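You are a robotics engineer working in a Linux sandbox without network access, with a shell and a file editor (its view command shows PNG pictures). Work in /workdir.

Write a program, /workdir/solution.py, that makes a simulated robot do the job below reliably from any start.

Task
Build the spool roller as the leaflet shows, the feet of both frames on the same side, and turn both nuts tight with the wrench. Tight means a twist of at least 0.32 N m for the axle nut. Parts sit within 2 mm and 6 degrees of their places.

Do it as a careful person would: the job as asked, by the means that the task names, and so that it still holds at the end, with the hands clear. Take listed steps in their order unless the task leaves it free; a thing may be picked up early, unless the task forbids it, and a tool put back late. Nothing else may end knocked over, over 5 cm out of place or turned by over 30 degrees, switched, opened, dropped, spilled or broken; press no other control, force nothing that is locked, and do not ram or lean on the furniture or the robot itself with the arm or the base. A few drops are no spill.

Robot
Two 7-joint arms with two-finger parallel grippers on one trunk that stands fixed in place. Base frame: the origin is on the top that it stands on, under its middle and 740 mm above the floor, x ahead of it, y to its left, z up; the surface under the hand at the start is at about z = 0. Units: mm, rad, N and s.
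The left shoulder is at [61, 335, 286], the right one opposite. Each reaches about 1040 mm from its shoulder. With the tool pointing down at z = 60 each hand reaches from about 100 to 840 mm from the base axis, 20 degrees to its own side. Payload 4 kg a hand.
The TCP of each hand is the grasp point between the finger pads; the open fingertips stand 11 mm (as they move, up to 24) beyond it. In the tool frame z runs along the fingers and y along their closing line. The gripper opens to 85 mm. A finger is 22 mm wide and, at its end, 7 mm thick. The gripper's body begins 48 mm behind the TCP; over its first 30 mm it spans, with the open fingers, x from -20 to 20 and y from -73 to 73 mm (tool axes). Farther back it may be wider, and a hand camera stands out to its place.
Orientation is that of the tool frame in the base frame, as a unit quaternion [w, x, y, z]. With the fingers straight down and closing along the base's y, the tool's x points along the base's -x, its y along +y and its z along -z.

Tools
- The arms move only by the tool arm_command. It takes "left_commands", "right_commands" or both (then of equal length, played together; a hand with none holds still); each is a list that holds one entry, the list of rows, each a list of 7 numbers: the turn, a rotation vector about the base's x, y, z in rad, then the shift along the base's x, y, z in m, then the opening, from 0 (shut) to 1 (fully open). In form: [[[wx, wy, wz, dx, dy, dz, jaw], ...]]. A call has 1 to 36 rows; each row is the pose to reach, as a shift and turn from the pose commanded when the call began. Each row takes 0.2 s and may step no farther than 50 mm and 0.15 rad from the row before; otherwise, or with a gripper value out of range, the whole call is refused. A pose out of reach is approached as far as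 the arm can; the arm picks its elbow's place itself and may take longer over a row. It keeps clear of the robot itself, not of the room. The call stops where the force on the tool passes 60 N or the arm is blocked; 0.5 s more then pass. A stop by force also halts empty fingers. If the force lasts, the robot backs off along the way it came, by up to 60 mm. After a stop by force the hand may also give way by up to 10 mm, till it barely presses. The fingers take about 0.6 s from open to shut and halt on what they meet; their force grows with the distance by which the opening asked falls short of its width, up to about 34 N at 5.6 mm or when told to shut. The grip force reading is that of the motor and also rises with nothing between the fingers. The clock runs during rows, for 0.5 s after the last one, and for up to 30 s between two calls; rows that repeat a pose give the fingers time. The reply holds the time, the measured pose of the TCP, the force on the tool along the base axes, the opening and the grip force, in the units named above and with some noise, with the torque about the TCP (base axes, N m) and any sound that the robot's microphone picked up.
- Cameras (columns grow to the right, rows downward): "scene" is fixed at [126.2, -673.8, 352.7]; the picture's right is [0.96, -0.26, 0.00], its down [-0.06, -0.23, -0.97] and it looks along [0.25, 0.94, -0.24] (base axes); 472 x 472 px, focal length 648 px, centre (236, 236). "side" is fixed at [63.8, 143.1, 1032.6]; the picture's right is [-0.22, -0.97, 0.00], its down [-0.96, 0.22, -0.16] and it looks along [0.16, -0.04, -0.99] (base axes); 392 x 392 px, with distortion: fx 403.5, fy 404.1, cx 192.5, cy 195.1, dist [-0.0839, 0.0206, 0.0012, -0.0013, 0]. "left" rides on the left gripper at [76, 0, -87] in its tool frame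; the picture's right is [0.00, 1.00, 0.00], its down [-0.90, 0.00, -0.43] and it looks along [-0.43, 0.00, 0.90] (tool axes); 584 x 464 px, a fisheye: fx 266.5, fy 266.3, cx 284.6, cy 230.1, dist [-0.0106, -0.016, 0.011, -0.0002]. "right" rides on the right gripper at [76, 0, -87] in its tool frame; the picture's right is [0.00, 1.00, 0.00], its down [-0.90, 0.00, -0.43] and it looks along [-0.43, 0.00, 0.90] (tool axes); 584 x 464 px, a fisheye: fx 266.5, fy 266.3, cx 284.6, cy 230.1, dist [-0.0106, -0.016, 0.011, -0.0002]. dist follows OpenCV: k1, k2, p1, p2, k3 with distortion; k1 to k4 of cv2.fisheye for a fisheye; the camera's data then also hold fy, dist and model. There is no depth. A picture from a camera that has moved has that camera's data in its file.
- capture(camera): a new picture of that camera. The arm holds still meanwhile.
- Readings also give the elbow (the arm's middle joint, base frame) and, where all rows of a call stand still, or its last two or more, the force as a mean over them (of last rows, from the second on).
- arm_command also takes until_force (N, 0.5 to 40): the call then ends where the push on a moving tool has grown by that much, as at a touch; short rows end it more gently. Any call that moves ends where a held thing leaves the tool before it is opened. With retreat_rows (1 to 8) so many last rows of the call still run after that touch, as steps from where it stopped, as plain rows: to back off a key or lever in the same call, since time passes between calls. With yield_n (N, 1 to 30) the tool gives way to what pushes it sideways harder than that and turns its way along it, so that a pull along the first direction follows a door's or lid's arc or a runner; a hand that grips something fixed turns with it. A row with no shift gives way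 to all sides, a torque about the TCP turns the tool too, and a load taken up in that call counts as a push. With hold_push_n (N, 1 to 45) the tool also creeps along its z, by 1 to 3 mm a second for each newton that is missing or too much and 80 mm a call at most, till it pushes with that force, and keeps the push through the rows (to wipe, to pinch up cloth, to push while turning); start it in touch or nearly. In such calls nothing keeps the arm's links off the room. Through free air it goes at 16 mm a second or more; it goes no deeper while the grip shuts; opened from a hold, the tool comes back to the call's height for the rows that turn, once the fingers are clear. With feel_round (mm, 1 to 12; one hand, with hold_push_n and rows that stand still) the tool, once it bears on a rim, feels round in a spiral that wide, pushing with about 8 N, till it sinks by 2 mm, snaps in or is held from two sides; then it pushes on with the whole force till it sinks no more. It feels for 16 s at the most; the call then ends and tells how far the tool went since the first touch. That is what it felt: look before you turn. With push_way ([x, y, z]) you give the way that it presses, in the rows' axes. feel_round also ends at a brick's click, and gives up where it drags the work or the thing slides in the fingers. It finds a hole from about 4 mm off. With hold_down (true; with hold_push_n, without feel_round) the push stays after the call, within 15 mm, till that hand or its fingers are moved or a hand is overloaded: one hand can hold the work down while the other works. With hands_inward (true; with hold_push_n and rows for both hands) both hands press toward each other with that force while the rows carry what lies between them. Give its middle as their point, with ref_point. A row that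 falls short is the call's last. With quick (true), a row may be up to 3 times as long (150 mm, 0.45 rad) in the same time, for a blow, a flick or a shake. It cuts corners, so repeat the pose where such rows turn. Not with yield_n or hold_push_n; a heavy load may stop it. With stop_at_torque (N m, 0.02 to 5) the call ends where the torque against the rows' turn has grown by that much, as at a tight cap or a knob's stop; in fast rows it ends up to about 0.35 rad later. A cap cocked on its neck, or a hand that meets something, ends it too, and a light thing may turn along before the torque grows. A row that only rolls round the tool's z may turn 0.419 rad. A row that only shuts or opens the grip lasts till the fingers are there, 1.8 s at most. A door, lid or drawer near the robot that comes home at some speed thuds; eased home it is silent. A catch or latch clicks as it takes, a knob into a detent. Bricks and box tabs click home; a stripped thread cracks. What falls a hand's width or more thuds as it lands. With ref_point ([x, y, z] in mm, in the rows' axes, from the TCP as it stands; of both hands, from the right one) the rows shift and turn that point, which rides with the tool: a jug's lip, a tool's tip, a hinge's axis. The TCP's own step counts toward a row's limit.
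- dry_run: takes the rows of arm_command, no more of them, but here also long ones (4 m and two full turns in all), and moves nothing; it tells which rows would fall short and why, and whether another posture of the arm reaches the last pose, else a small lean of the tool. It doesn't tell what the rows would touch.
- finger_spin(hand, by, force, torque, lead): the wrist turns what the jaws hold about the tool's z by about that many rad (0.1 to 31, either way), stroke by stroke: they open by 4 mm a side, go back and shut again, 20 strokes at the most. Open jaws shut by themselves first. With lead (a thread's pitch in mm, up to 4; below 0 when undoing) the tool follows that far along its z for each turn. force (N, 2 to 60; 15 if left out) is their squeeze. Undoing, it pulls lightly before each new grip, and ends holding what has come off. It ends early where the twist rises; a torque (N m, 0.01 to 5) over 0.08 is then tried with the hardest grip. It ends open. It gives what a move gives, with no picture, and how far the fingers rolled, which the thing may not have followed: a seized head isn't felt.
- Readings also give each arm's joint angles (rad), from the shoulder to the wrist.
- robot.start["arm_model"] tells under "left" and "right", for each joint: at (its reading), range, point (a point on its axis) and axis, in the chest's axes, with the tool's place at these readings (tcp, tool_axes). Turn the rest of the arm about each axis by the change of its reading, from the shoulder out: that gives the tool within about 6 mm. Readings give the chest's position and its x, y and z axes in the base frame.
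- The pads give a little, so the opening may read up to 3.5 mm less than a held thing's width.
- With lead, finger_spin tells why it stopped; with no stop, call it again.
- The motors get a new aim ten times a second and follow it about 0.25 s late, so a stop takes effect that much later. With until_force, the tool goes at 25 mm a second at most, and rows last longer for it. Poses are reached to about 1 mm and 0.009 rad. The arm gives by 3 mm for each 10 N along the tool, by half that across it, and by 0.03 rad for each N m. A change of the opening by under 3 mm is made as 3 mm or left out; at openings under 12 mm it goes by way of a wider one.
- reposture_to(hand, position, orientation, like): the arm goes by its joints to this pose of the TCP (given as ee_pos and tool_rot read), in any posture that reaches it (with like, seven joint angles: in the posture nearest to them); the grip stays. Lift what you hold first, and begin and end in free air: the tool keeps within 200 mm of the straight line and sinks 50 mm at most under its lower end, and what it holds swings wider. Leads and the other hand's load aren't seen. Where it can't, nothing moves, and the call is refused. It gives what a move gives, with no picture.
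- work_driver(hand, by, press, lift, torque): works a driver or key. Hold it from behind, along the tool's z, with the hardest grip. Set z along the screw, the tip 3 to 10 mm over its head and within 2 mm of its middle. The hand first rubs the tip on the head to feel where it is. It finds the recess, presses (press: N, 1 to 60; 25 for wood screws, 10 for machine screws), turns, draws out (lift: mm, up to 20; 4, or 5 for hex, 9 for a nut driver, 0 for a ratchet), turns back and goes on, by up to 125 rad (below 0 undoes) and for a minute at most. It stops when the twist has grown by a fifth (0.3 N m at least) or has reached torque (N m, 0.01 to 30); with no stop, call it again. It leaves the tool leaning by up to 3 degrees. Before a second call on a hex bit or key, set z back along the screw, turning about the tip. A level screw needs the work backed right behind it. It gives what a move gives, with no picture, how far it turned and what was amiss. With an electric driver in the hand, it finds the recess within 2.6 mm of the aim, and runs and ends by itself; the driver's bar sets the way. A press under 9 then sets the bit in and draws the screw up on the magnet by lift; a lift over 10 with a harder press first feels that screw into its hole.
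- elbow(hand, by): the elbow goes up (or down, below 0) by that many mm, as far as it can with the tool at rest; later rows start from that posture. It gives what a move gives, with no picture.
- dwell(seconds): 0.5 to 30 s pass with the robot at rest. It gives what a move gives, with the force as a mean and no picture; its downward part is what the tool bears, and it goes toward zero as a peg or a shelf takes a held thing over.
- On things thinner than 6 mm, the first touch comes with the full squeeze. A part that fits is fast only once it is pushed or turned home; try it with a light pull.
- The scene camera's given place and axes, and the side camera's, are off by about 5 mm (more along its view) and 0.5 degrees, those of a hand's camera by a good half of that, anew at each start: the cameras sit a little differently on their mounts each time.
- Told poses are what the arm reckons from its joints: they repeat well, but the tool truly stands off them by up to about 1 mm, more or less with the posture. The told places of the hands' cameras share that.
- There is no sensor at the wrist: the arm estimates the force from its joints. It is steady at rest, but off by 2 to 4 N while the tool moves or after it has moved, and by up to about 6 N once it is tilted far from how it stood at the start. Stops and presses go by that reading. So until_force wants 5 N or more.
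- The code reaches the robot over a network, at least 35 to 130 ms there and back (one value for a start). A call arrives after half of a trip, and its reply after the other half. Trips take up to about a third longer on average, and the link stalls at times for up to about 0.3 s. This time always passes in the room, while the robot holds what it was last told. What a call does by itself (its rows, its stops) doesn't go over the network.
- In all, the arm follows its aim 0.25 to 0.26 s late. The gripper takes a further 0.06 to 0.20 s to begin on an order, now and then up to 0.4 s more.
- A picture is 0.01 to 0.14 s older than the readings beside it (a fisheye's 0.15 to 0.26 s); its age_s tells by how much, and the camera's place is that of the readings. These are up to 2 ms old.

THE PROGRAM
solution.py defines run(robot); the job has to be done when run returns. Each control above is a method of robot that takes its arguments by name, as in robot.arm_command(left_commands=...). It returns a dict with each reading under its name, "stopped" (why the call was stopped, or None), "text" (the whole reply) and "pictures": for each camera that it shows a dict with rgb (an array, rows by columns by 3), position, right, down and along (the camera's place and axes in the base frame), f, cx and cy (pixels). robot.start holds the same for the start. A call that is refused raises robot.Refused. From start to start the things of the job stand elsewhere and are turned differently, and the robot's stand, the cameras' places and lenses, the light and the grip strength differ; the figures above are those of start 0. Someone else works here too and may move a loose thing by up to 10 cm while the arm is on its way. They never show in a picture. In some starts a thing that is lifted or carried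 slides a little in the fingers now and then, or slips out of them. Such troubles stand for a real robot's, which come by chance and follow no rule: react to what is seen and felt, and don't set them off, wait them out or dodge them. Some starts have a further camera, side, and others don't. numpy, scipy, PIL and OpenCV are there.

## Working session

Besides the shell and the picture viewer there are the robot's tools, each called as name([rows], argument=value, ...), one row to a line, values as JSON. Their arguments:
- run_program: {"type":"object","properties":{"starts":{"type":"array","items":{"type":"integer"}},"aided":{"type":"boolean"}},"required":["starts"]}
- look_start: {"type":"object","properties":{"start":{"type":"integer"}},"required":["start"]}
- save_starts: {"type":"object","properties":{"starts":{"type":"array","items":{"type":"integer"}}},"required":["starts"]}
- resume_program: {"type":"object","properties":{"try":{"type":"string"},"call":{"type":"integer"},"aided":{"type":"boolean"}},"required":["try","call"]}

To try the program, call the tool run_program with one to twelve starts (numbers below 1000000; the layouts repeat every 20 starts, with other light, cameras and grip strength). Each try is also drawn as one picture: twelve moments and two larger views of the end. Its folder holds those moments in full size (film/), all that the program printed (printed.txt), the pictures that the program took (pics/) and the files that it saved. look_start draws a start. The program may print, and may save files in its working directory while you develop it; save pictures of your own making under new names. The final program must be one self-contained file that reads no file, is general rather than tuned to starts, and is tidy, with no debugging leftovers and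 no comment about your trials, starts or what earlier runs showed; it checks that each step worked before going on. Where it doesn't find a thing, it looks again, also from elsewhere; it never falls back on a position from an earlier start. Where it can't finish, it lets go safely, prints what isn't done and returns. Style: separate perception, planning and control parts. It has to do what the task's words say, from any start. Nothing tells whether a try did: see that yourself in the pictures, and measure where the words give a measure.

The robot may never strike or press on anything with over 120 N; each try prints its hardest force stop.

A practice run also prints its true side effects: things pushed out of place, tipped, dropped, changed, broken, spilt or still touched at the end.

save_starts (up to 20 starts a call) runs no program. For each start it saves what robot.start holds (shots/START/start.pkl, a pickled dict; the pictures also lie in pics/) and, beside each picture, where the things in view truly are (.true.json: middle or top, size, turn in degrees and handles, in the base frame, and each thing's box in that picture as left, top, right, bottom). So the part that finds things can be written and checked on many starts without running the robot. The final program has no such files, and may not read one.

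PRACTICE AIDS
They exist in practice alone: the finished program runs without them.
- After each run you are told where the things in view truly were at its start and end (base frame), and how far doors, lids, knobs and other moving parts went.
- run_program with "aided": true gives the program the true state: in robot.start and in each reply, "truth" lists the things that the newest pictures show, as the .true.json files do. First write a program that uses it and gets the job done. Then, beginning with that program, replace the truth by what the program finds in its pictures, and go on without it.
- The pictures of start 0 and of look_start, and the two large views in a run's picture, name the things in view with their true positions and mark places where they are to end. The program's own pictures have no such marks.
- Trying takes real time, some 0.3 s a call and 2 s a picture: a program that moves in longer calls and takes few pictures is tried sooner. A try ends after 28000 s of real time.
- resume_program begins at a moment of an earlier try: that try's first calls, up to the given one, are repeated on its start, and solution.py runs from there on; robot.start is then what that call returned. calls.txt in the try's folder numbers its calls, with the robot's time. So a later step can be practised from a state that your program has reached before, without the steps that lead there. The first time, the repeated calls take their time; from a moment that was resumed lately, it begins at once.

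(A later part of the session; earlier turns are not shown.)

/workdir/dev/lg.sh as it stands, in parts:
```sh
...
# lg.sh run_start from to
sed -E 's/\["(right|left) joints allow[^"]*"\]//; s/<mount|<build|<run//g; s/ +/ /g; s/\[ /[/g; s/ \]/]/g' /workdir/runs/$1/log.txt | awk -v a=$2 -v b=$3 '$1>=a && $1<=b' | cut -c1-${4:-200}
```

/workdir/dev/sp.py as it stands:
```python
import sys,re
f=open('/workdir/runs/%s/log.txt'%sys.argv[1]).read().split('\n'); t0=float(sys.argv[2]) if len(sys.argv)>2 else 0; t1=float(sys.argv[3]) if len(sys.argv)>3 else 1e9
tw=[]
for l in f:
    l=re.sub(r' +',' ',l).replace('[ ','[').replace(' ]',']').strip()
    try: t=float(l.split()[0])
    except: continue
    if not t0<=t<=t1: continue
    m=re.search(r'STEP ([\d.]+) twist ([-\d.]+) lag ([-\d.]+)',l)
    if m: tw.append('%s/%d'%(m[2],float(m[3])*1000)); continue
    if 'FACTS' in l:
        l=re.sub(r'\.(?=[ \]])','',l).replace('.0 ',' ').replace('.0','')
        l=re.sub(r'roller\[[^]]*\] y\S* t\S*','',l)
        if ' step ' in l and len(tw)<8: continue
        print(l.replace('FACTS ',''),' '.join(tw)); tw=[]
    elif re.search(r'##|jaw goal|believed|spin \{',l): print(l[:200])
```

View /tmp/a.png

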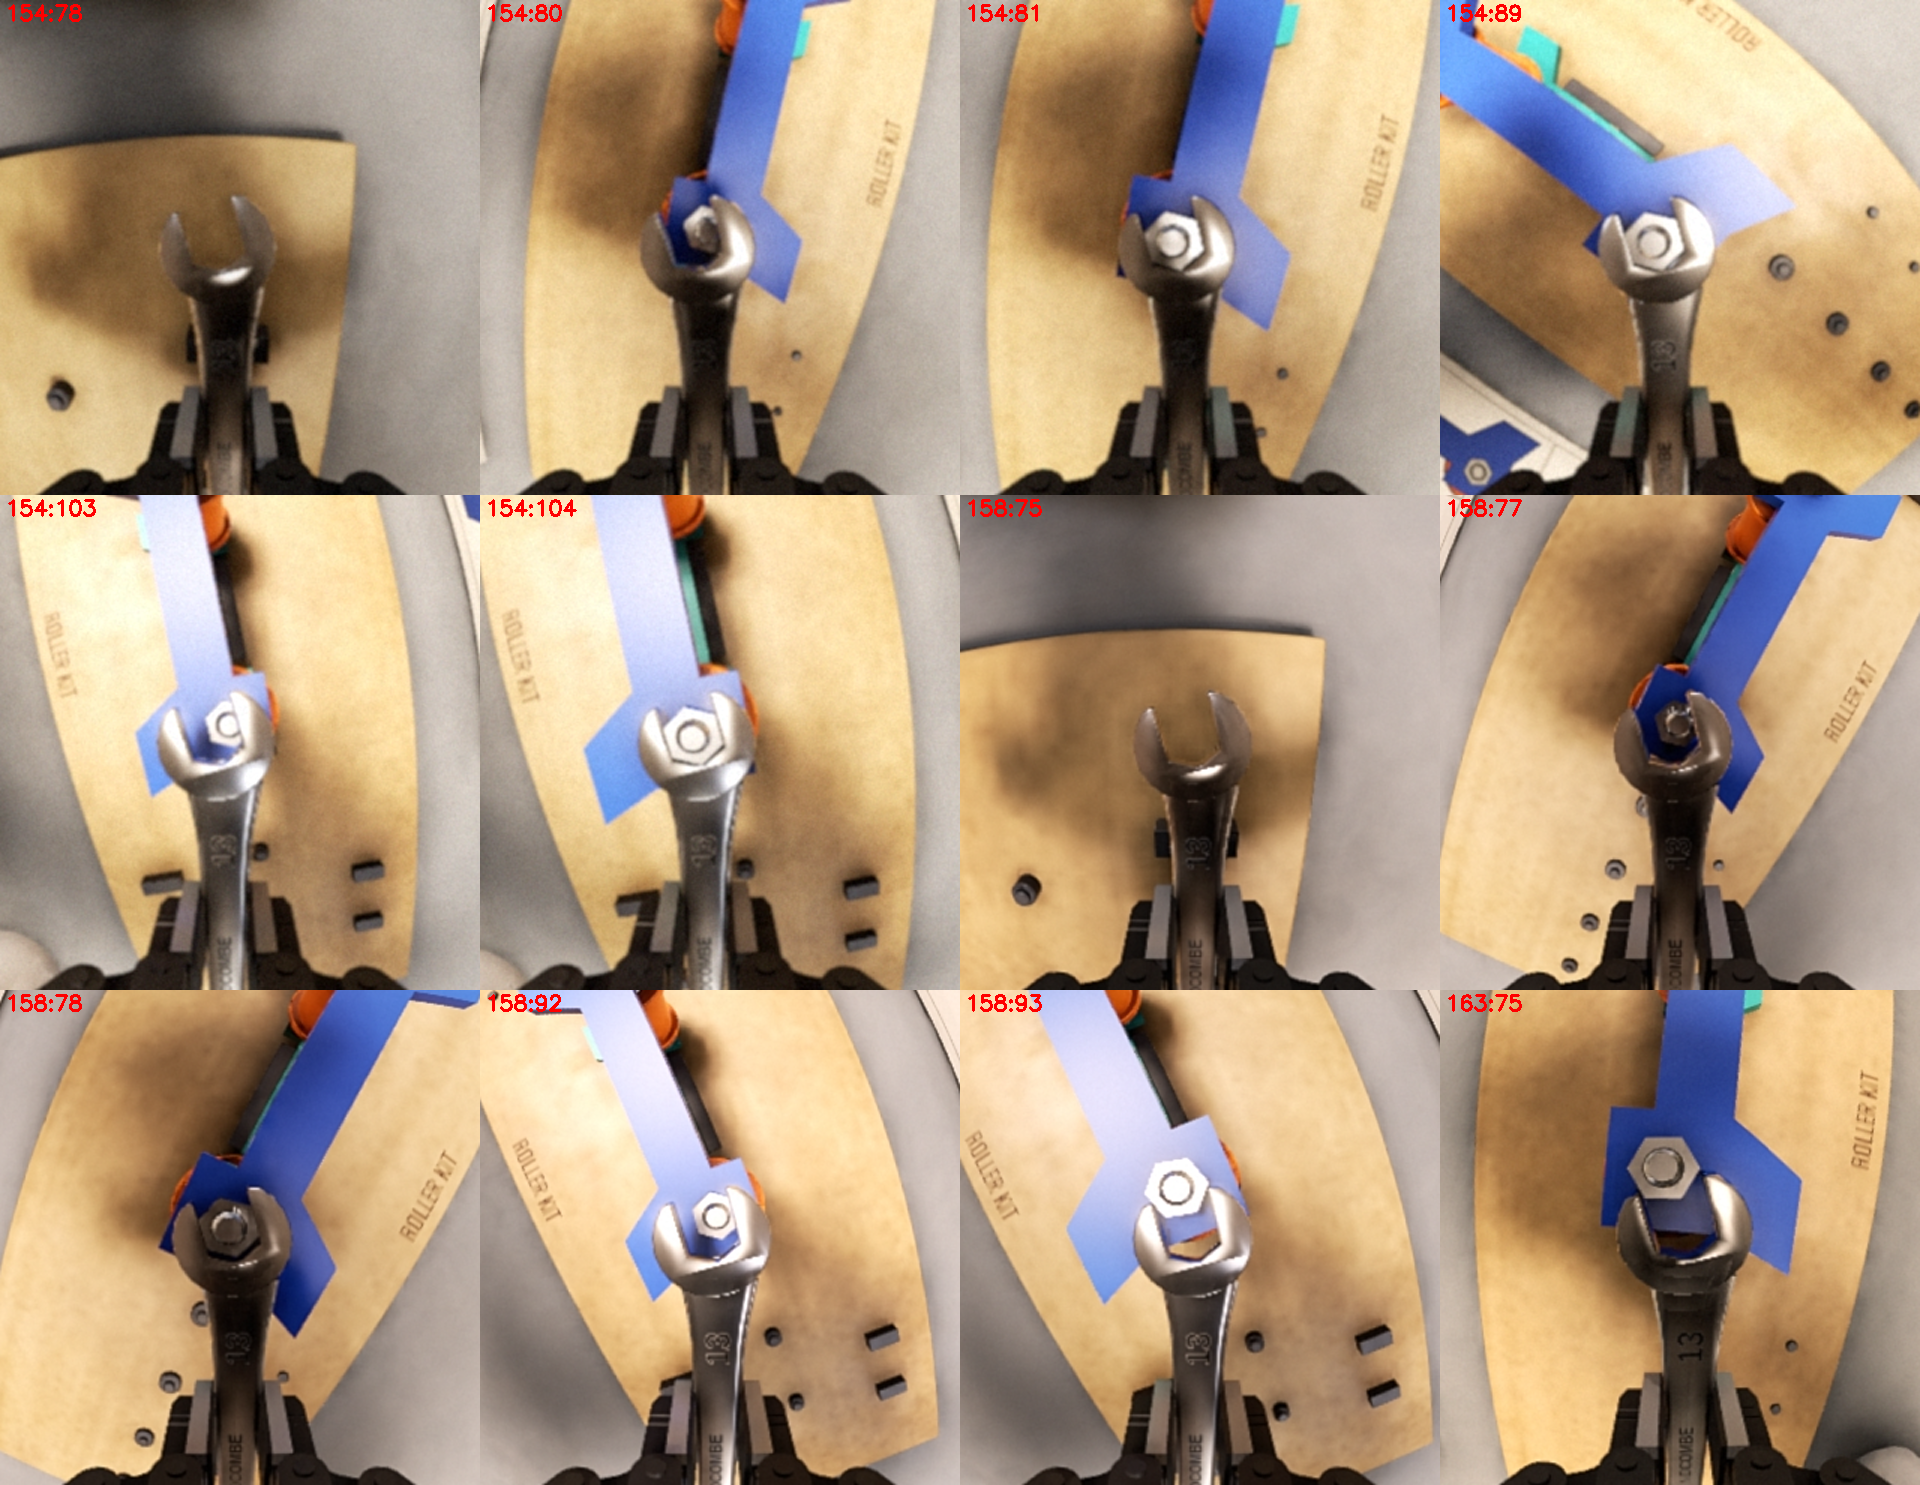

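```bash
cd /workdir && for s in 154 158 162; do echo == $s; python dev/sp.py 012_start$s 0 | grep -v -E "^[0-9.]+ ##" | tail -42 | cut -c1-260; done
```

```text
== 154
674.8 63 after own spin 4.84 nut[306 -39 127] y143 t0 nut[305 -295 25] y-90 t0 axle[297 -89 70] y-90 t0  
691.6 64 before spin nut[305 -40 126] y143 t0 nut[305 -295 25] y-90 t0 axle[296 -90 70] y-90 t0  
753.4 spin {'force': 10.0, 'torque': 0.06} 36.736552307368605 None ['t: 753.4', 'fingers rolled: 17.279', 'strokes: 6']
753.4 65 after spin nut[306 -40 123] y-120 t0 nut[305 -295 25] y-90 t0 axle[296 -90 70] y-91 t0  
772.9 66 before spin nut[306 -40 123] y-120 t0 nut[305 -295 25] y-90 t0 axle[296 -90 70] y-91 t0  
840.7 spin {'force': 10.0, 'torque': 0.06} 19.64628827184025 'the twist at the wrist rose to the torque asked for' ['t: 840.7', 'fingers rolled: 15.638', 'strokes: 7', 'stopped: the twist at the wrist
840.7 67 after spin nut[304 -40 120] y85 t0 nut[305 -295 25] y-90 t0 axle[296 -90 70] y-89 t0  
843.5 68 after own spin -15 nut[306 -40 120] y145 t0 nut[305 -295 25] y-90 t0 axle[297 -90 70] y-90 t0  
885.2 71 after own spin 4.69 nut[306 -40 120] y145 t0 nut[304 -140 126] y76 t0 axle[296 -90 70] y-91 t0  spanner[237 -285 28] y-90 t2 
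902.2 72 before spin nut[306 -40 120] y145 t0 nut[304 -140 127] y76 t0 axle[296 -90 70] y-91 t0  spanner[237 -285 28] y-90 t2 
964.0 spin {'force': 10.0, 'torque': 0.06} 29.69938476332759 None ['t: 964.0', 'fingers rolled: 17.104', 'strokes: 6']
964 73 after spin nut[306 -40 120] y145 t0 nut[304 -140 123] y-170 t0 axle[296 -90 70] y-91 t0  spanner[237 -285 28] y-90 t2 
982.9 74 before spin nut[306 -40 120] y145 t0 nut[304 -140 123] y-170 t0 axle[296 -90 70] y-91 t0  spanner[237 -285 28] y-90 t2 
1050.6 spin {'force': 10.0, 'torque': 0.06} 18.138323798117092 'the twist at the wrist rose to the torque asked for' ['t: 1050.6', 'fingers rolled: 15.638', 'strokes: 7', 'stopped: the twist at the wr
1050.6 75 after spin nut[304 -40 120] y146 t0 nut[306 -140 120] y3 t0 axle[296 -90 70] y-89 t0  spanner[237 -285 28] y-90 t2 
1053.3 76 after own spin -15 nut[304 -40 121] y145 t1 nut[304 -140 121] y63 t1 axle[295 -90 70] y-90 t1  spanner[237 -285 28] y-90 t2 
1077.1 spanner believed spanner [237.21 -360.63 43.32] up s0.55 truth-est [0.05 2.13 -15.42] tilt 2 -74.80069530354581
1077.1 78 picked nut[305 -40 120] y145 t0 nut[305 -140 120] y63 t0 spanner[238 -285 44] y-89 t1 axle[296 -90 70] y-90 t0  
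1082.3 jaw goal [304.63 -40.65 119.04] -63.814638420435685
1082.3 80 hover nut[305 -40 120] y145 t0 nut[305 -140 120] y63 t0 spanner[291 34 145] y-78 t1 axle[296 -90 70] y-90 t0  
1088.9 81 stroke start, pivot [304.63 -40.65 1194] nut[307 -40 120] y145 t1 nut[306 -140 120] y63 t1 spanner[290 34 120] y-78 t1 axle[297 -90 70] y-91 t1  
1097 83 step nut[307 -40 120] y132 t1 nut[305 -140 120] y63 t1 spanner[314 35 119] y-96 t1 axle[297 -90 70] y-91 t1  -0.11/0 -0.01/6 0.08/2 0.07/1 -0.09/7 0.01/4 -0.04/1 -0.13/1
1105 85 step nut[307 -40 120] y113 t1 nut[306 -140 120] y63 t1 spanner[338 29 119] y-115 t1 axle[297 -90 70] y-91 t1  0.02/0 0.01/4 -0.05/3 -0.06/0 -0.17/0 -0.02/3 0.04/3 0.02/-1
1113.2 87 step nut[306 -40 120] y95 t0 nut[305 -140 120] y63 t0 spanner[357 15 119] y-133 t1 axle[296 -90 70] y-91 t0  -0.12/0 -0.01/-1 -0.05/1 -0.10/0 -0.04/2 -0.03/-1 -0.09/0 -0.10/0
1118.3 89 unloaded nut[306 -41 121] y86 t0 nut[305 -141 120] y63 t0 spanner[363 9 119] y-139 t1 axle[296 -90 70] y-91 t0  -0.11/1 -0.04/1 -0.08/4 -0.12/-2
1125.4 90 stroke start, pivot [304.63 -40.65 1194] nut[307 -40 120] y86 t1 nut[306 -140 120] y63 t1 spanner[291 34 119] y-78 t1 axle[297 -90 70] y-91 t1  
1133.5 92 step nut[308 -40 120] y73 t1 nut[306 -140 120] y63 t1 spanner[314 35 119] y-96 t1 axle[297 -90 70] y-91 t1  -0.29/1 -0.11/3 0.10/2 -0.05/4 0.14/7 0.17/2 0.11/9 0.23/2
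1142.1 100 unloaded nut[307 -41 120] y60 t0 nut[305 -141 120] y62 t0 spanner[326 32 119] y-105 t1 axle[297 -91 70] y-91 t0  0.40/8 0.33/9 0.45/9 0.47/12 0.42/16 0.45/13 0.66/20
1145.2 101 after tighten nut[307 -41 120] y60 t0 nut[305 -141 120] y62 t0 spanner[326 50 149] y-105 t1 axle[297 -91 70] y-91 t0  
1153.5 jaw goal [304.66 -141.61 119.04] 92.48222691606789
1153.5 103 hover nut[307 -41 120] y60 t0 nut[305 -141 120] y62 t0 spanner[289 -214 145] y80 t1 axle[297 -91 70] y-91 t0  
1160.1 104 stroke start, pivot [304.66 -141.61 1194] nut[305 -41 121] y60 t1 nut[303 -141 121] y63 t1 spanner[288 -215 119] y79 t1 axle[296 -91 71] y-91 t1  
1168.2 106 step nut[305 -41 121] y59 t1 nut[303 -141 121] y48 t1 spanner[266 -207 119] y60 t1 axle[296 -91 71] y-91 t1  -0.26/4 -0.16/1 -0.13/4 -0.07/-1 -0.08/2 -0.08/-1 -0.15/1 -0.01/-3
1176.2 108 step nut[306 -41 120] y59 t1 nut[304 -141 121] y30 t1 spanner[248 -191 119] y42 t1 axle[297 -90 70] y-91 t1  0.11/-3 0.06/-2 0.07/0 -0.04/-2 -0.13/-2 -0.17/-4 -0.15/-2 -0.03/-3
1184.3 110 step nut[307 -40 120] y59 t1 nut[304 -140 122] y11 t1 spanner[235 -170 120] y23 t1 axle[297 -90 71] y-91 t1  -0.17/-5 -0.08/-3 -0.25/1 -0.10/-1 -0.19/-2 -0.00/-6 -0.03/-3 -0.04/-3
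1189.5 112 unloaded nut[307 -40 120] y59 t1 nut[304 -140 122] y3 t1 spanner[232 -163 119] y17 t1 axle[297 -90 71] y-91 t1  -0.03/-2 0.19/4 0.05/1 0.24/1
1196.5 113 stroke start, pivot [304.66 -141.61 1194] nut[305 -41 121] y60 t1 nut[303 -141 121] y3 t1 spanner[289 -215 119] y79 t1 axle[296 -91 71] y-91 t1  
1205.2 120 step nut[305 -40 121] y59 t1 nut[302 -140 121] y-10 t1 spanner[267 -207 119] y62 t2 axle[295 -90 71] y-92 t1  0.11/4 0.38/8 0.36/8 0.58/9 0.54/13 0.63/11 0.70/11 0.59/20
1211.7 126 unloaded nut[308 -39 120] y58 t1 nut[303 -139 120] y-18 t1 spanner[261 -203 119] y56 t1 axle[295 -88 71] y-93 t1  0.65/16 0.63/18 0.69/18 0.76/26 1.07/29
1214.7 127 after tighten nut[305 -38 120] y58 t0 nut[301 -138 120] y-17 t0 spanner[256 -219 149] y56 t1 axle[294 -88 70] y-92 t0  
1219.2 128 laid down nut[305 -38 120] y58 t0 nut[301 -138 120] y-17 t0 spanner[242 -208 17] y8 t180 axle[294 -88 70] y-92 t0  
== 158
691.5 52 after spin nut[305 59 120] y119 t0 nut[305 -195 25] y-90 t0 axle[296 9 70] y-90 t0  
711.1 53 before spin nut[305 59 120] y119 t0 nut[305 -195 25] y-90 t0 axle[296 9 70] y-90 t0  
724.8 spin {'force': 4.0, 'torque': 0.03} 6.702485829835194 'the twist at the wrist rose to the torque asked for' ['t: 724.8', 'fingers rolled: 0.733', 'strokes: 2', 'stopped: the twist at the wrist r
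724.8 54 after spin nut[304 60 120] y68 t0 nut[305 -195 25] y-90 t0 axle[296 10 70] y-89 t0  
727.4 55 after own spin -15 nut[306 59 120] y101 t0 nut[305 -195 25] y-90 t0 axle[297 9 70] y-90 t0  
769 58 after own spin 4.58 nut[306 60 120] y101 t0 nut[306 -40 127] y143 t0 axle[297 10 70] y-90 t0  spanner[237 -185 28] y-90 t2 
784.5 59 before spin nut[305 60 120] y101 t0 nut[305 -40 127] y143 t0 axle[296 10 70] y-90 t0  spanner[237 -185 28] y-90 t2 
857.9 spin {'force': 4.0, 'torque': 0.03} 37.36443012887155 None ['t: 857.9', 'fingers rolled: 14.312', 'strokes: 5']
857.9 60 after spin nut[306 59 120] y101 t0 nut[304 -41 124] y35 t0 axle[296 10 70] y-91 t0  spanner[237 -185 28] y-90 t2 
877.1 61 before spin nut[306 59 120] y101 t0 nut[304 -41 124] y35 t0 axle[296 10 70] y-91 t0  spanner[237 -185 28] y-90 t2 
947.9 spin {'force': 4.0, 'torque': 0.03} 22.787440216214875 None ['t: 947.9', 'fingers rolled: 14.329', 'strokes: 7']
947.9 62 after spin nut[306 60 120] y101 t0 nut[304 -40 121] y-85 t0 axle[296 10 70] y-91 t0  spanner[237 -185 28] y-90 t2 
967.4 63 before spin nut[306 60 120] y101 t0 nut[304 -40 121] y-85 t0 axle[296 10 70] y-91 t0  spanner[237 -185 28] y-90 t2 
986.7 spin {'force': 4.0, 'torque': 0.03} 9.215759952707028 'the twist at the wrist rose to the torque asked for' ['t: 986.7', 'fingers rolled: 2.95', 'strokes: 3', 'stopped: the twist at the wrist ro
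986.7 64 after spin nut[306 60 120] y101 t0 nut[305 -40 120] y68 t0 axle[296 10 70] y-91 t0  spanner[237 -185 28] y-90 t2 
989.1 65 after own spin -15 nut[305 59 120] y102 t0 nut[306 -41 120] y113 t0 axle[296 9 70] y-90 t0  spanner[237 -185 28] y-90 t2 
1055.8 spanner believed spanner [237.23 -260.25 44.38] up s0.58 truth-est [0.1 1.75 -16.28] tilt 2 -74.7437421554181
1055.8 75 picked nut[305 59 120] y102 t0 nut[305 -41 120] y113 t0 spanner[238 -185 45] y-89 t1 axle[296 9 70] y-90 t0  
1060.8 jaw goal [304.15 59.26 119.12] -49.357788657653714
1060.8 77 hover nut[305 59 120] y102 t0 nut[305 -41 120] y113 t0 spanner[273 127 145] y-63 t1 axle[296 9 70] y-90 t0  
1067.1 78 stroke start, pivot [304.15 59.26 119.12] nut[306 60 120] y101 t0 nut[306 -40 120] y113 t0 spanner[272 128 120] y-64 t1 axle[297 10 70] y-90 t0  
1074.7 80 step nut[306 59 120] y86 t0 nut[305 -41 120] y112 t0 spanner[295 134 119] y-82 t1 axle[297 10 70] y-91 t0  -0.05/0 0.12/4 0.07/5 0.15/1 0.17/1 0.07/4 0.03/3 0.17/3
1082.4 83 step nut[307 59 120] y68 t1 nut[306 -41 120] y112 t1 spanner[319 134 120] y-100 t1 axle[297 9 70] y-91 t1  0.27/2 0.19/4 0.15/3 0.07/3 0.03/6 0.23/4 0.19/4 0.14/2
1088.3 89 unloaded nut[307 59 121] y58 t1 nut[306 -41 120] y112 t1 spanner[325 132 120] y-105 t1 axle[297 9 71] y-91 t1  0.34/6 0.42/10 0.50/13 0.51/13 0.61/11
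1091.2 90 after tighten nut[306 59 120] y58 t0 nut[304 -41 120] y112 t0 spanner[325 149 149] y-105 t1 axle[296 10 70] y-91 t0  
1099.1 jaw goal [304.65 -40.22 119.12] 81.8706388861071
1099.1 92 hover nut[306 59 120] y58 t0 nut[304 -41 120] y112 t0 spanner[275 -111 145] y69 t1 axle[296 10 70] y-91 t0  
1105.4 93 stroke start, pivot [304.65 -40.22 119.12] nut[305 69 120] y58 t2 nut[304 -31 124] y137 t2 spanner[274 -113 122] y67 t1 axle[295 17 72] y-91 t2  
1113 95 step nut[308 69 121] y58 t2 nut[308 -31 124] y124 t2 spanner[253 -99 121] y49 t1 axle[297 18 72] y-90 t2  0.07/-4 0.11/-2 0.14/-1 0.06/2 0.10/-5 0.15/-2 0.10/-1 0.09/-3
1120.7 97 step nut[311 68 121] y58 t4 nut[311 -32 123] y110 t4 spanner[238 -79 120] y31 t1 axle[299 17 72] y-90 t4  0.03/-3 0.04/-1 0.03/-6 0.14/-5 0.14/-5 0.18/-5 0.19/-3 0.23/-2
1128.3 100 step nut[314 66 121] y58 t6 nut[314 -34 121] y99 t6 spanner[230 -56 119] y12 t1 axle[301 16 72] y-90 t6  0.31/-4 0.15/-2 -0.06/-4 0.09/-4 0.11/-3 0.10/-1 0.17/-2 0.15/0
1133.1 102 unloaded nut[315 66 121] y59 t6 nut[315 -34 121] y98 t6 spanner[229 -47 119] y7 t1 axle[301 16 72] y-90 t6  0.14/4 0.11/4 0.16/6 0.27/6
1140 103 stroke start, pivot [304.65 -40.22 119.12] nut[304 69 120] y58 t1 nut[304 -31 122] y92 t1 spanner[274 -113 122] y67 t1 axle[295 18 71] y-90 t1  
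1147.8 105 step nut[308 69 121] y59 t2 nut[308 -31 124] y74 t2 spanner[254 -99 120] y49 t2 axle[297 18 72] y-90 t2  0.03/-1 0.07/1 0.16/-1 0.06/0 0.09/4 0.12/1 0.20/2 0.04/1
1155.4 107 step nut[308 68 121] y59 t2 nut[309 -32 122] y73 t2 spanner[239 -77 118] y31 t3 axle[298 17 72] y-90 t2  0.14/-3 0.21/-2 0.19/-3 0.16/1 0.05/-1 0.09/1 0.07/-1 -0.08/6
1163.1 111 step nut[310 66 121] y58 t3 nut[308 -34 121] y61 t3 spanner[230 -55 119] y13 t2 axle[298 16 71] y-91 t3  0.01/5 0.08/-1 0.12/5 0.26/6 0.10/5 0.30/7 0.32/8 0.41/6
1168 116 unloaded nut[310 66 121] y58 t3 nut[309 -34 121] y53 t3 spanner[229 -47 119] y8 t2 axle[298 16 71] y-90 t3  0.50/14 0.50/12 0.59/16 0.60/14
1174.9 117 stroke start, pivot [304.65 -40.22 119.12] nut[303 66 120] y58 t1 nut[303 -34 120] y53 t1 spanner[274 -110 119] y68 t3 axle[294 16 70] y-90 t1  
1182.7 124 step nut[305 70 120] y56 t0 nut[300 -30 120] y42 t0 spanner[255 -97 119] y54 t3 axle[294 20 70] y-93 t0  0.00/8 0.36/17 0.58/15 0.49/18 0.57/17 0.58/19 0.93/30 0.92/34
1186.9 128 unloaded nut[317 68 124] y51 t3 nut[304 -31 121] y38 t3 spanner[253 -95 119] y49 t5 axle[299 21 73] y-97 t3  1.24/13 1.02/2 0.80/4
1190.1 129 after tighten nut[311 72 120] y52 t0 nut[299 -28 120] y38 t0 spanner[247 -111 149] y49 t5 axle[296 23 70] y-97 t0  
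1202.2 130 laid down nut[311 72 120] y52 t0 nut[299 -28 120] y38 t0 spanner[242 -187 18] y-95 t1 axle[296 23 70] y-97 t0  
== 162
1096.3 73 picked nut[304 -40 120] y158 t0 nut[306 -140 120] y32 t0 spanner[238 -285 44] y-89 t2 axle[296 -90 70] y-89 t0  
1101.4 jaw goal [305.06 -41.32 118.55] -49.324889013137685
1101.4 75 hover nut[304 -40 120] y158 t0 nut[306 -140 120] y32 t0 spanner[273 28 144] y-64 t2 axle[296 -90 70] y-89 t0  
1107.8 76 stroke start, pivot [3056 -41.32 118.55] nut[306 -40 120] y159 t1 nut[307 -140 120] y32 t1 spanner[271 27 118] y-63 t2 axle[297 -90 70] y-90 t1  
1115.8 78 step nut[307 -40 120] y145 t1 nut[306 -140 120] y31 t1 spanner[295 34 118] y-81 t1 axle[297 -90 70] y-90 t1  0.04/0 -0.01/2 0.16/0 0.09/-1 -0.02/3 0.12/2 0.00/3 0.13/7
1124 83 step nut[307 -40 120] y128 t1 nut[306 -140 120] y30 t1 spanner[318 34 119] y-98 t1 axle[297 -90 70] y-91 t1  0.20/5 0.20/10 0.36/6 0.28/7 0.21/11 0.29/13 0.49/12 0.56/15
1127.2 86 unloaded nut[306 -41 120] y125 t1 nut[306 -141 120] y31 t1 spanner[316 34 118] y-98 t1 axle[296 -91 70] y-90 t1  0.43/14 0.83/14
1130.2 87 after tighten nut[305 -41 120] y125 t0 nut[305 -141 120] y31 t0 spanner[314 50 149] y-98 t1 axle[296 -91 70] y-90 t0  
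1133.9 jaw goal [305.33 -141.2 118.55] -116.79079969702404
1133.9 89 hover nut[305 -41 120] y125 t0 nut[305 -141 120] y31 t0 spanner[355 -85 144] y-130 t1 axle[296 -91 70] y-90 t0  
1140.4 90 stroke start, pivot [305.33 -141.2 118.55] nut[306 -41 120] y125 t0 nut[305 -141 120] y31 t0 spanner[356 -85 117] y-131 t7 axle[296 -91 70] y-90 t0  
1148.3 92 step nut[305 -41 120] y125 t0 nut[305 -141 120] y27 t0 spanner[371 -104 117] y-149 t7 axle[296 -91 70] y-90 t0  -0.06/-3 0.03/0 0.00/-3 -0.04/-1 -0.06/-3 0.09/-1 -0.05/-5 -0.03/-4
1156.3 94 step nut[305 -41 120] y125 t0 nut[305 -141 120] y27 t0 spanner[378 -127 117] y-168 t7 axle[296 -91 70] y-90 t0  -0.02/-3 -0.02/-6 0.12/-1 0.03/0 0.17/-5 0.07/3 0.03/5 -0.19/2
1164.2 96 step nut[305 -41 120] y125 t0 nut[304 -141 120] y23 t0 spanner[379 -151 116] y174 t8 axle[296 -91 70] y-90 t0  -0.05/2 -0.23/2 -0.15/2 -0.04/0 -0.06/0 -0.06/2 -0.10/0 -0.08/0
1169.3 98 unloaded nut[305 -41 120] y125 t0 nut[304 -141 120] y19 t0 spanner[378 -158 116] y168 t8 axle[296 -91 70] y-90 t0  0.01/0 -0.10/0 -0.08/-1 0.08/-3
1176.3 99 stroke start, pivot [305.33 -141.2 118.55] nut[305 -41 120] y125 t0 nut[305 -141 120] y19 t0 spanner[355 -85 116] y-131 t8 axle[296 -91 70] y-90 t0  
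1184.4 101 step nut[305 -41 120] y125 t0 nut[304 -141 120] y18 t0 spanner[370 -104 116] y-149 t8 axle[296 -91 70] y-90 t0  -0.13/-1 -0.02/0 -0.00/0 0.03/1 0.12/1 0.04/-1 -0.04/0 0.07/-2
1192.4 103 step nut[305 -41 120] y125 t0 nut[305 -141 120] y18 t0 spanner[379 -126 116] y-167 t8 axle[296 -91 70] y-90 t0  -0.01/3 0.16/2 0.16/3 0.10/0 0.19/-1 0.20/5 -0.01/5 0.01/2
1200.4 105 step nut[305 -41 120] y125 t0 nut[305 -141 120] y18 t0 spanner[380 -150 116] y174 t8 axle[296 -91 70] y-90 t0  0.05/4 0.10/6 0.08/-2 -0.07/2 0.05/4 0.09/4 -0.05/-2 -0.11/2
1205.4 107 unloaded nut[305 -41 120] y125 t0 nut[305 -141 120] y18 t0 spanner[378 -158 116] y168 t8 axle[296 -91 70] y-90 t0  0.01/0 -0.13/2 -0.10/3 0.04/3
1212.4 108 stroke start, pivot [305.33 -141.2 118.55] nut[305 -41 120] y125 t0 nut[305 -141 120] y18 t0 spanner[355 -85 116] y-131 t8 axle[296 -91 70] y-90 t0  
1220.5 110 step nut[305 -41 120] y125 t0 nut[304 -141 120] y16 t0 spanner[370 -104 116] y-149 t8 axle[296 -91 70] y-90 t0  0.17/4 0.22/2 -0.16/2 0.01/4 0.12/1 0.04/3 0.04/2 -0.10/2
1228.5 112 step nut[305 -41 120] y125 t0 nut[305 -141 120] y16 t0 spanner[379 -126 116] y-167 t8 axle[296 -91 70] y-90 t0  -0.05/1 0.14/4 0.14/1 -0.08/8 0.05/6 0.13/3 0.20/5 0.17/6
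1236.5 115 step nut[305 -41 120] y125 t0 nut[305 -141 120] y16 t0 spanner[380 -150 116] y175 t8 axle[296 -91 70] y-90 t0  0.30/6 0.18/6 0.10/4 -0.01/4 0.06/8 0.13/6 0.06/4 0.03/6
1241.7 117 unloaded nut[305 -41 120] y125 t0 nut[305 -141 120] y16 t0 spanner[378 -158 116] y168 t8 axle[296 -91 70] y-90 t0  0.00/4 -0.03/10 -0.12/7 -0.03/-1
1248.7 118 stroke start, pivot [305.33 -141.2 118.55] nut[305 -41 120] y125 t0 nut[305 -141 120] y15 t0 spanner[354 -87 114] y-131 t10 axle[296 -91 70] y-90 t0  
1256.7 120 step nut[305 -41 120] y125 t0 nut[305 -141 120] y15 t0 spanner[368 -105 115] y-149 t10 axle[296 -91 70] y-90 t0  0.14/4 0.02/7 0.11/8 -0.13/8 0.18/1 -0.03/7 -0.05/5 0.10/2
1264.6 122 step nut[305 -41 120] y125 t0 nut[305 -141 120] y15 t0 spanner[376 -127 114] y-167 t10 axle[296 -91 70] y-90 t0  0.20/7 0.13/8 -0.00/3 0.13/2 -0.19/8 0.01/5 -0.12/5 -0.07/6
1272.6 124 step nut[305 -41 120] y125 t0 nut[305 -141 120] y15 t0 spanner[377 -150 114] y175 t10 axle[296 -91 70] y-90 t0  -0.12/4 -0.05/8 0.19/4 0.06/8 0.11/6 -0.05/2 -0.06/6 0.07/10
1277.6 126 unloaded nut[305 -41 120] y125 t0 nut[305 -141 120] y15 t0 spanner[376 -158 114] y169 t10 axle[296 -91 70] y-90 t0  0.02/2 0.06/8 0.01/3 0.03/9
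1284.6 127 stroke start, pivot [305.33 -141.2 118.55] nut[305 -42 121] y125 t0 nut[305 -142 120] y15 t0 spanner[355 -86 114] y-131 t10 axle[296 -92 70] y-90 t0  
1292.6 129 step nut[305 -41 120] y125 t0 nut[305 -141 120] y16 t0 spanner[368 -105 114] y-149 t10 axle[296 -91 70] y-90 t0  -0.09/-1 0.04/5 0.07/2 -0.00/1 0.04/-1 -0.12/5 -0.12/5 -0.22/4
1300.8 131 step nut[305 -41 120] y125 t0 nut[305 -141 120] y16 t0 spanner[376 -126 114] y-167 t10 axle[296 -91 70] y-90 t0  -0.12/3 -0.03/2 -0.02/1 -0.02/6 -0.29/6 -0.18/-1 0.01/5 -0.04/2
1308.7 133 step nut[305 -41 120] y125 t0 nut[305 -141 120] y16 t0 spanner[377 -150 114] y175 t10 axle[296 -91 70] y-90 t0  -0.00/8 -0.00/6 -0.13/6 -0.10/4 -0.09/-2 -0.16/2 -0.33/2 -0.15/6
1313.7 135 unloaded nut[305 -41 120] y125 t0 nut[305 -141 120] y16 t0 spanner[375 -157 114] y169 t10 axle[296 -91 70] y-90 t0  -0.27/6 -0.09/8 0.15/5 0.14/5
1320.7 136 stroke start, pivot [305.33 -141.2 118.55] nut[305 -42 121] y125 t0 nut[305 -142 120] y16 t0 spanner[354 -86 114] y-131 t10 axle[296 -92 70] y-90 t0  
1328.7 138 step nut[305 -41 120] y125 t0 nut[305 -141 120] y16 t0 spanner[368 -105 114] y-149 t10 axle[296 -91 70] y-90 t0  0.03/4 0.06/0 0.07/0 0.09/4 -0.16/3 -0.04/1 0.19/2 -0.21/2
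1336.7 140 step nut[305 -41 120] y125 t0 nut[305 -141 120] y16 t0 spanner[376 -127 114] y-167 t10 axle[296 -91 70] y-90 t0  -0.01/5 -0.12/4 -0.04/3 -0.06/4 -0.23/3 -0.13/3 -0.07/3 -0.19/6
1344.7 142 step nut[305 -41 120] y125 t0 nut[305 -141 120] y16 t0 spanner[378 -149 114] y174 t10 axle[296 -91 70] y-90 t0  0.05/6 -0.01/6 -0.04/-2 -0.13/2 0.10/2 0.02/0 -0.20/2 -0.11/6
1349.7 144 unloaded nut[305 -41 120] y125 t0 nut[305 -141 120] y16 t0 spanner[376 -157 114] y168 t10 axle[296 -91 70] y-90 t0  -0.06/6 -0.22/0 -0.14/5 -0.17/3
1356.7 145 stroke start, pivot [305.33 -141.2 118.55] nut[304 -42 121] y125 t0 nut[304 -142 120] y15 t0 spanner[354 -86 114] y-131 t10 axle[296 -92 70] y-90 t0  
1364.9 147 step nut[305 -41 120] y125 t0 nut[305 -141 120] y16 t0 spanner[368 -106 114] y-149 t11 axle[296 -91 70] y-90 t0  0.06/4 -0.05/5 0.04/2 0.10/8 0.18/5 0.15/5 -0.11/5 -0.21/4
```

```bash
cd /workdir && grep -n "FACTS 78 \|FACTS 89 " runs/012_start154/log.txt | cut -c1-40; awk '/FACTS 78 /{f=1} f{print} /FACTS 90 /{exit}' runs/012_start154/log.txt | sed -E 's/\["(right|left) joints allow[^"]*"\]//; s/<mount|<build|<run//g; s/ +/ /g; s/\[ /[/g; s/ \]/]/g' | grep -v STEP | cut -c1-190 | head -60
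```

```text
682:1077.1 FACTS 78 picked nut[305. -40.
758:1118.3 FACTS 89 unloaded nut[306. -4
1077.1 FACTS 78 picked nut[305. -40. 120.] y145.0 t0.0 nut[305. -140. 120.] y63.0 t0.0 spanner[238. -285. 44.] y-89.0 t1.0 axle[296. -90. 70.] y-90.0 t0.0 roller[305. -90. 13.] y-90.0 t0.0
1081.2 l travel<hover<tighten<tighten_both [293.6 16.4 159.2] y-258.2 t0.1 r148 d [0.1 0.4 -0.3] F [1.8 -0.6 2.5] T [0.17 0.28 0.07] w 14.4 W4156
1082.3 l hover<tighten<tighten_both<attempt [293.6 16.3 159.4] y-258.2 t0.1 r148 d [0.1 0.3 -0.1] F [1.7 -0.5 2.5] T [0.17 0.27 0.07] w 14.4 W4157
1082.3 look 79
1082.3 refit True axle frame [304.39 -90.65 18.29] up s0.78 truth-est [0.61 0.61 -0.29] tilt 0 yaw -90.28
1082.3 jaw goal [304.63 -40.65 119.04] -63.814638420435685
1082.3 FACTS 80 hover nut[305. -40. 120.] y145.0 t0.0 nut[305. -140. 120.] y63.0 t0.0 spanner[291. 34. 145.] y-78.0 t1.0 axle[296. -90. 70.] y-90.0 t0.0 roller[305. -90. 13.] y-90.0 t0.0
1084.0 l go<tighten<tighten_both<attempt [285.8 31.7 159.4] y-258.8 t0.1 r148 d [0.1 0.3 0.] F [1.7 -1.2 2.4] T [0.29 0.37 0.14] w 14.4 W4162
1086.5 l touch<tighten<tighten_both<attempt [285.8 31.5 134.4] y-258.8 t0.1 r147 d [0.1 0.1 0.4] F [1.1 -1.3 3.6] T [0.19 0.17 0.2] w 14.4 W4169
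1088.9 l tighten<tighten_both<attempt<<genexpr> [292.4 16.1 134.5] y-258.6 t0.2 r148 d [-0.5 -0.7 0.5] F [-1.4 2.2 0.3] T [-0.24 -0.13 0.18] w 14.4 W4209
1088.9 FACTS 81 stroke start, pivot [304.63 -40.65 119.04] nut[307. -40. 120.] y145.0 t1.0 nut[306. -140. 120.] y63.0 t1.0 spanner[290. 34. 120.] y-78.0 t1.0 axle[297. -90. 70.] y-91.0 t1.0 
1090.0 l tighten<tighten_both<attempt<<genexpr> [294.6 16.9 134.1] y-260.9 t0.2 r145 d [-0.6 -0.3 0.1] F [-0.8 -1.4 1.2] T [0.05 0.07 0.06] w 14.4 W4226
1091.0 l tighten<tighten_both<attempt<<genexpr> [296.7 17.9 133.7] y-262.9 t0.2 r142 d [-0.8 0.4 -0.3] F [-0.4 -1.5 1.6] T [0.02 0.13 0.19] w 14.4 W4242
1092.0 l tighten<tighten_both<attempt<<genexpr> [299.8 17.8 133.8] y-265.4 t0.2 r140 d [-0. 0. -0.2] F [-1.5 -0.8 2.2] T [0.26 -0.05 0.22] w 14.4 W4257
1092.9 l tighten<tighten_both<attempt<<genexpr> [301.7 17.9 134.4] y-267.7 t0.2 r137 d [-0.5 -0. 0.4] F [-2. -1. 2.2] T [0.1 -0.2 0.18] w 14.4 W4272
1092.9 FACTS 82 step nut[307. -40. 120.] y141.0 t1.0 nut[306. -140. 120.] y63.0 t1.0 spanner[302. 36. 119.] y-87.0 t1.0 axle[297. -90. 70.] y-91.0 t1.0 roller[305. -90. 13.] y-90.0 t0.0
1094.0 l tighten<tighten_both<attempt<<genexpr> [303.9 18.2 134.] y-269.7 t0.3 r135 d [-0.6 0.2 -0.] F [-0.2 -1. 3.5] T [0.14 0.19 0.13] w 14.4 W4289
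1095.0 l tighten<tighten_both<attempt<<genexpr> [306.4 17.7 134.] y87.9 t0.2 r133 d [-0.5 -0.2 -0.] F [-0.7 -0.9 2.7] T [0.02 -0.02 0.2] w 14.4 W4301
1096.0 l tighten<tighten_both<attempt<<genexpr> [308.7 17.6 134.] y85.4 t0.2 r131 d [-0.5 -0.2 -0.] F [-1.7 -1.9 1.4] T [0.07 -0.07 0.1] w 14.4 W4315
1097.0 l tighten<tighten_both<attempt<<genexpr> [310.9 17.7 134.] y83.1 t0.1 r129 d [-0.6 0.2 -0.] F [-0.1 -1.8 2.1] T [0.08 0.13 0.11] w 14.4 W4330
1097.0 FACTS 83 step nut[307. -40. 120.] y132.0 t1.0 nut[305. -140. 120.] y63.0 t1.0 spanner[314. 35. 119.] y-96.0 t1.0 axle[297. -90. 70.] y-91.0 t1.0 roller[305. -90. 13.] y-90.0 t0.0
1098.0 l tighten<tighten_both<attempt<<genexpr> [313.4 17.3 133.9] y80.8 t0.1 r127 d [-0.5 0.1 -0.1] F [-2.7 0. 2.1] T [0. -0.4 0.1] w 14.4 W4346
1099.0 l tighten<tighten_both<attempt<<genexpr> [315.6 17.2 133.9] y78.7 t0.1 r125 d [-0.6 0.4 -0.1] F [-2. -0.6 2.] T [0.09 -0.19 0.13] w 14.4 W4359
1100.0 l tighten<tighten_both<attempt<<genexpr> [317.6 16.5 133.7] y76.4 t0.2 r122 d [-0.9 0.2 -0.3] F [-2.2 0.5 2.1] T [-0.06 -0.11 0.05] w 14.4 W4373
1100.9 l tighten<tighten_both<attempt<<genexpr> [320.3 16. 134.1] y73.9 t0.1 r120 d [-0.4 0.3 0.1] F [-0.5 0.2 1.3] T [-0.12 0.1 0.14] w 14.4 W4386
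1100.9 FACTS 84 step nut[307. -40. 120.] y122.0 t1.0 nut[305. -140. 120.] y63.0 t1.0 spanner[326. 33. 119.] y-105.0 t1.0 axle[296. -90. 70.] y-91.0 t1.0 roller[305. -90. 13.] y-90.0 t0.0
1102.0 l tighten<tighten_both<attempt<<genexpr> [322.5 15.2 134.1] y71.6 t0.2 r118 d [-0.5 0.2 0.1] F [0. 1.8 1.5] T [-0.24 0. 0.03] w 14.4 W4400
1103.0 l tighten<tighten_both<attempt<<genexpr> [324.7 14.8 133.9] y69.5 t0.2 r116 d [-0.5 0.6 -0.1] F [-1. -0.3 2.2] T [0.18 0.02 0.16] w 14.4 W4414
1104.0 l tighten<tighten_both<attempt<<genexpr> [326.7 13.9 134.] y67.2 t0.2 r114 d [-0.7 0.5 -0.] F [-1.3 2.2 2.9] T [-0.06 0.05 0.15] w 14.4 W4428
1105.0 l tighten<tighten_both<attempt<<genexpr> [329.3 13. 134.1] y64.7 t0.3 r112 d [-0.2 0.6 0.1] F [-0.9 2.3 3.] T [0.02 -0.01 0.15] w 14.4 W4444
1105.0 FACTS 85 step nut[307. -40. 120.] y113.0 t1.0 nut[306. -140. 120.] y63.0 t1.0 spanner[338. 29. 119.] y-115.0 t1.0 axle[297. -90. 70.] y-91.0 t1.0 roller[305. -90. 13.] y-90.0 t0.0
1106.1 l tighten<tighten_both<attempt<<genexpr> [330.9 11.9 134.1] y62.4 t0.1 r110 d [-0.7 0.5 0.1] F [-0.9 0.8 2.4] T [0.22 0.04 0.04] w 14.4 W4459
1107.1 l tighten<tighten_both<attempt<<genexpr> [333.5 10.8 134.1] y60.1 t0.1 r108 d [-0.2 0.5 0.1] F [-0.9 1.4 3.2] T [0.17 -0.03 0.14] w 14.4 W4474
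1108.1 l tighten<tighten_both<attempt<<genexpr> [335.4 9.7 134.] y57.9 t0.2 r106 d [-0.3 0.6 -0.] F [0.4 1.5 1.6] T [0.02 0.13 0.16] w 14.4 W4490
1109.2 l tighten<tighten_both<attempt<<genexpr> [337.1 8.7 133.9] y55.5 t0.2 r104 d [-0.5 0.9 -0.1] F [-1.2 3.1 2.4] T [-0.06 0.01 -0.03] w 14.4 W4505
1109.2 FACTS 86 step nut[307. -40. 120.] y104.0 t1.0 nut[305. -140. 120.] y63.0 t1.0 spanner[348. 23. 119.] y-124.0 t1.0 axle[296. -90. 70.] y-91.0 t1.0 roller[305. -90. 13.] y-90.0 t0.0
1110.3 l tighten<tighten_both<attempt<<genexpr> [339.4 7.3 134.] y53.4 t0.3 r102 d [-0.1 0.9 -0.] F [-0.7 3.4 2.6] T [-0.28 0.06 0.04] w 14.4 W4522
1111.3 l tighten<tighten_both<attempt<<genexpr> [340.6 5.3 134.4] y50.9 t0.0 r100 d [-0.8 0.3 0.4] F [-0.9 2.7 1.8] T [0.04 0.11 0.06] w 14.4 W4537
1112.3 l tighten<tighten_both<attempt<<genexpr> [342.9 4. 134.2] y48.7 t0.0 r98 d [-0.3 0.5 0.2] F [0. 2.8 2.4] T [-0.17 0.19 0.04] w 14.4 W4552
1113.2 l tighten<tighten_both<attempt<<genexpr> [344.1 3. 133.8] y46.4 t0.2 r96 d [-0.8 1.1 -0.2] F [0. -0.1 0.9] T [0.23 0.14 0.14] w 14.4 W4567
1113.2 FACTS 87 step nut[306. -40. 120.] y95.0 t0.0 nut[305. -140. 120.] y63.0 t0.0 spanner[357. 15. 119.] y-133.0 t1.0 axle[296. -90. 70.] y-91.0 t0.0 roller[305. -90. 13.] y-90.0 t0.0
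1114.3 l tighten<tighten_both<attempt<<genexpr> [346.5 0.7 134.5] y44.2 t0.3 r94 d [-0.1 0.4 0.5] F [-1.8 3.2 3.4] T [-0.13 0.01 -0.09] w 14.4 W4582
1115.3 l tighten<tighten_both<attempt<<genexpr> [347.8 -0.9 134.4] y41.8 t0.2 r91 d [-0.4 0.6 0.4] F [-0.3 2.6 3.1] T [0.09 0.23 0.07] w 14.4 W4596
1116.3 l tighten<tighten_both<attempt<<genexpr> [349.2 -2.6 134.5] y39.7 t0.3 r89 d [-0.5 0.6 0.5] F [-0.2 2.2 2.] T [-0.01 0.19 0.05] w 14.4 W4611
1117.3 l tighten<tighten_both<attempt<<genexpr> [351. -4.4 134.4] y37.1 t0.0 r88 d [-0.2 0.7 0.4] F [0.4 3.2 1.8] T [-0.08 0.03 -0.02] w 14.4 W4626
1117.3 FACTS 88 step nut[306. -41. 121.] y86.0 t1.0 nut[305. -141. 120.] y63.0 t1.0 spanner[366. 6. 119.] y-142.0 t1.0 axle[296. -91. 71.] y-91.0 t1.0 roller[305. -90. 13.] y-90.0 t0.0
1118.3 l tighten<tighten_both<attempt<<genexpr> [348.7 -1.6 133.8] y40.4 t0.3 r90 d [-0.3 0.7 -0.2] F [0.2 0.9 2.] T [0.2 0.02 0.04] w 14.4 W4643
1118.3 UNLOADED twist -0.16
1118.3 FACTS 89 unloaded nut[306. -41. 121.] y86.0 t0.0 nut[305. -141. 120.] y63.0 t0.0 spanner[363. 9. 119.] y-139.0 t1.0 axle[296. -90. 70.] y-91.0 t0.0 roller[305. -90. 13.] y-90.0 t0.0
1118.3 ## flat0.08@1.12
1120.2 l tighten<tighten_both<attempt<<genexpr> [357.9 11.7 133.8] y40.6 t0.0 r88 d [-0.8 0.1 -0.2] F [-0.4 -2.5 1.8] T [0.27 0.01 0.22] w 14.4 W4669
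1123.0 l tighten<tighten_both<attempt<<genexpr> [285.4 32.3 134.4] y-258.6 t0.1 r146 d [0.1 0.4 0.4] F [2.5 -0.8 0.1] T [0.13 0.5 0.1] w 14.4 W4702
1125.4 l tighten<tighten_both<attempt<<genexpr> [292.9 16.6 133.6] y-258.7 t0.1 r146 d [0. -0.2 -0.4] F [-0.5 -0.1 2.1] T [-0.07 -0.04 0.29] w 14.4 W4730
1125.4 FACTS 90 stroke start, pivot [304.63 -40.65 119.04] nut[307. -40. 120.] y86.0 t1.0 nut[306. -140. 120.] y63.0 t1.0 spanner[291. 34. 119.] y-78.0 t1.0 axle[297. -90. 70.] y-91.0 t1.0 r
```

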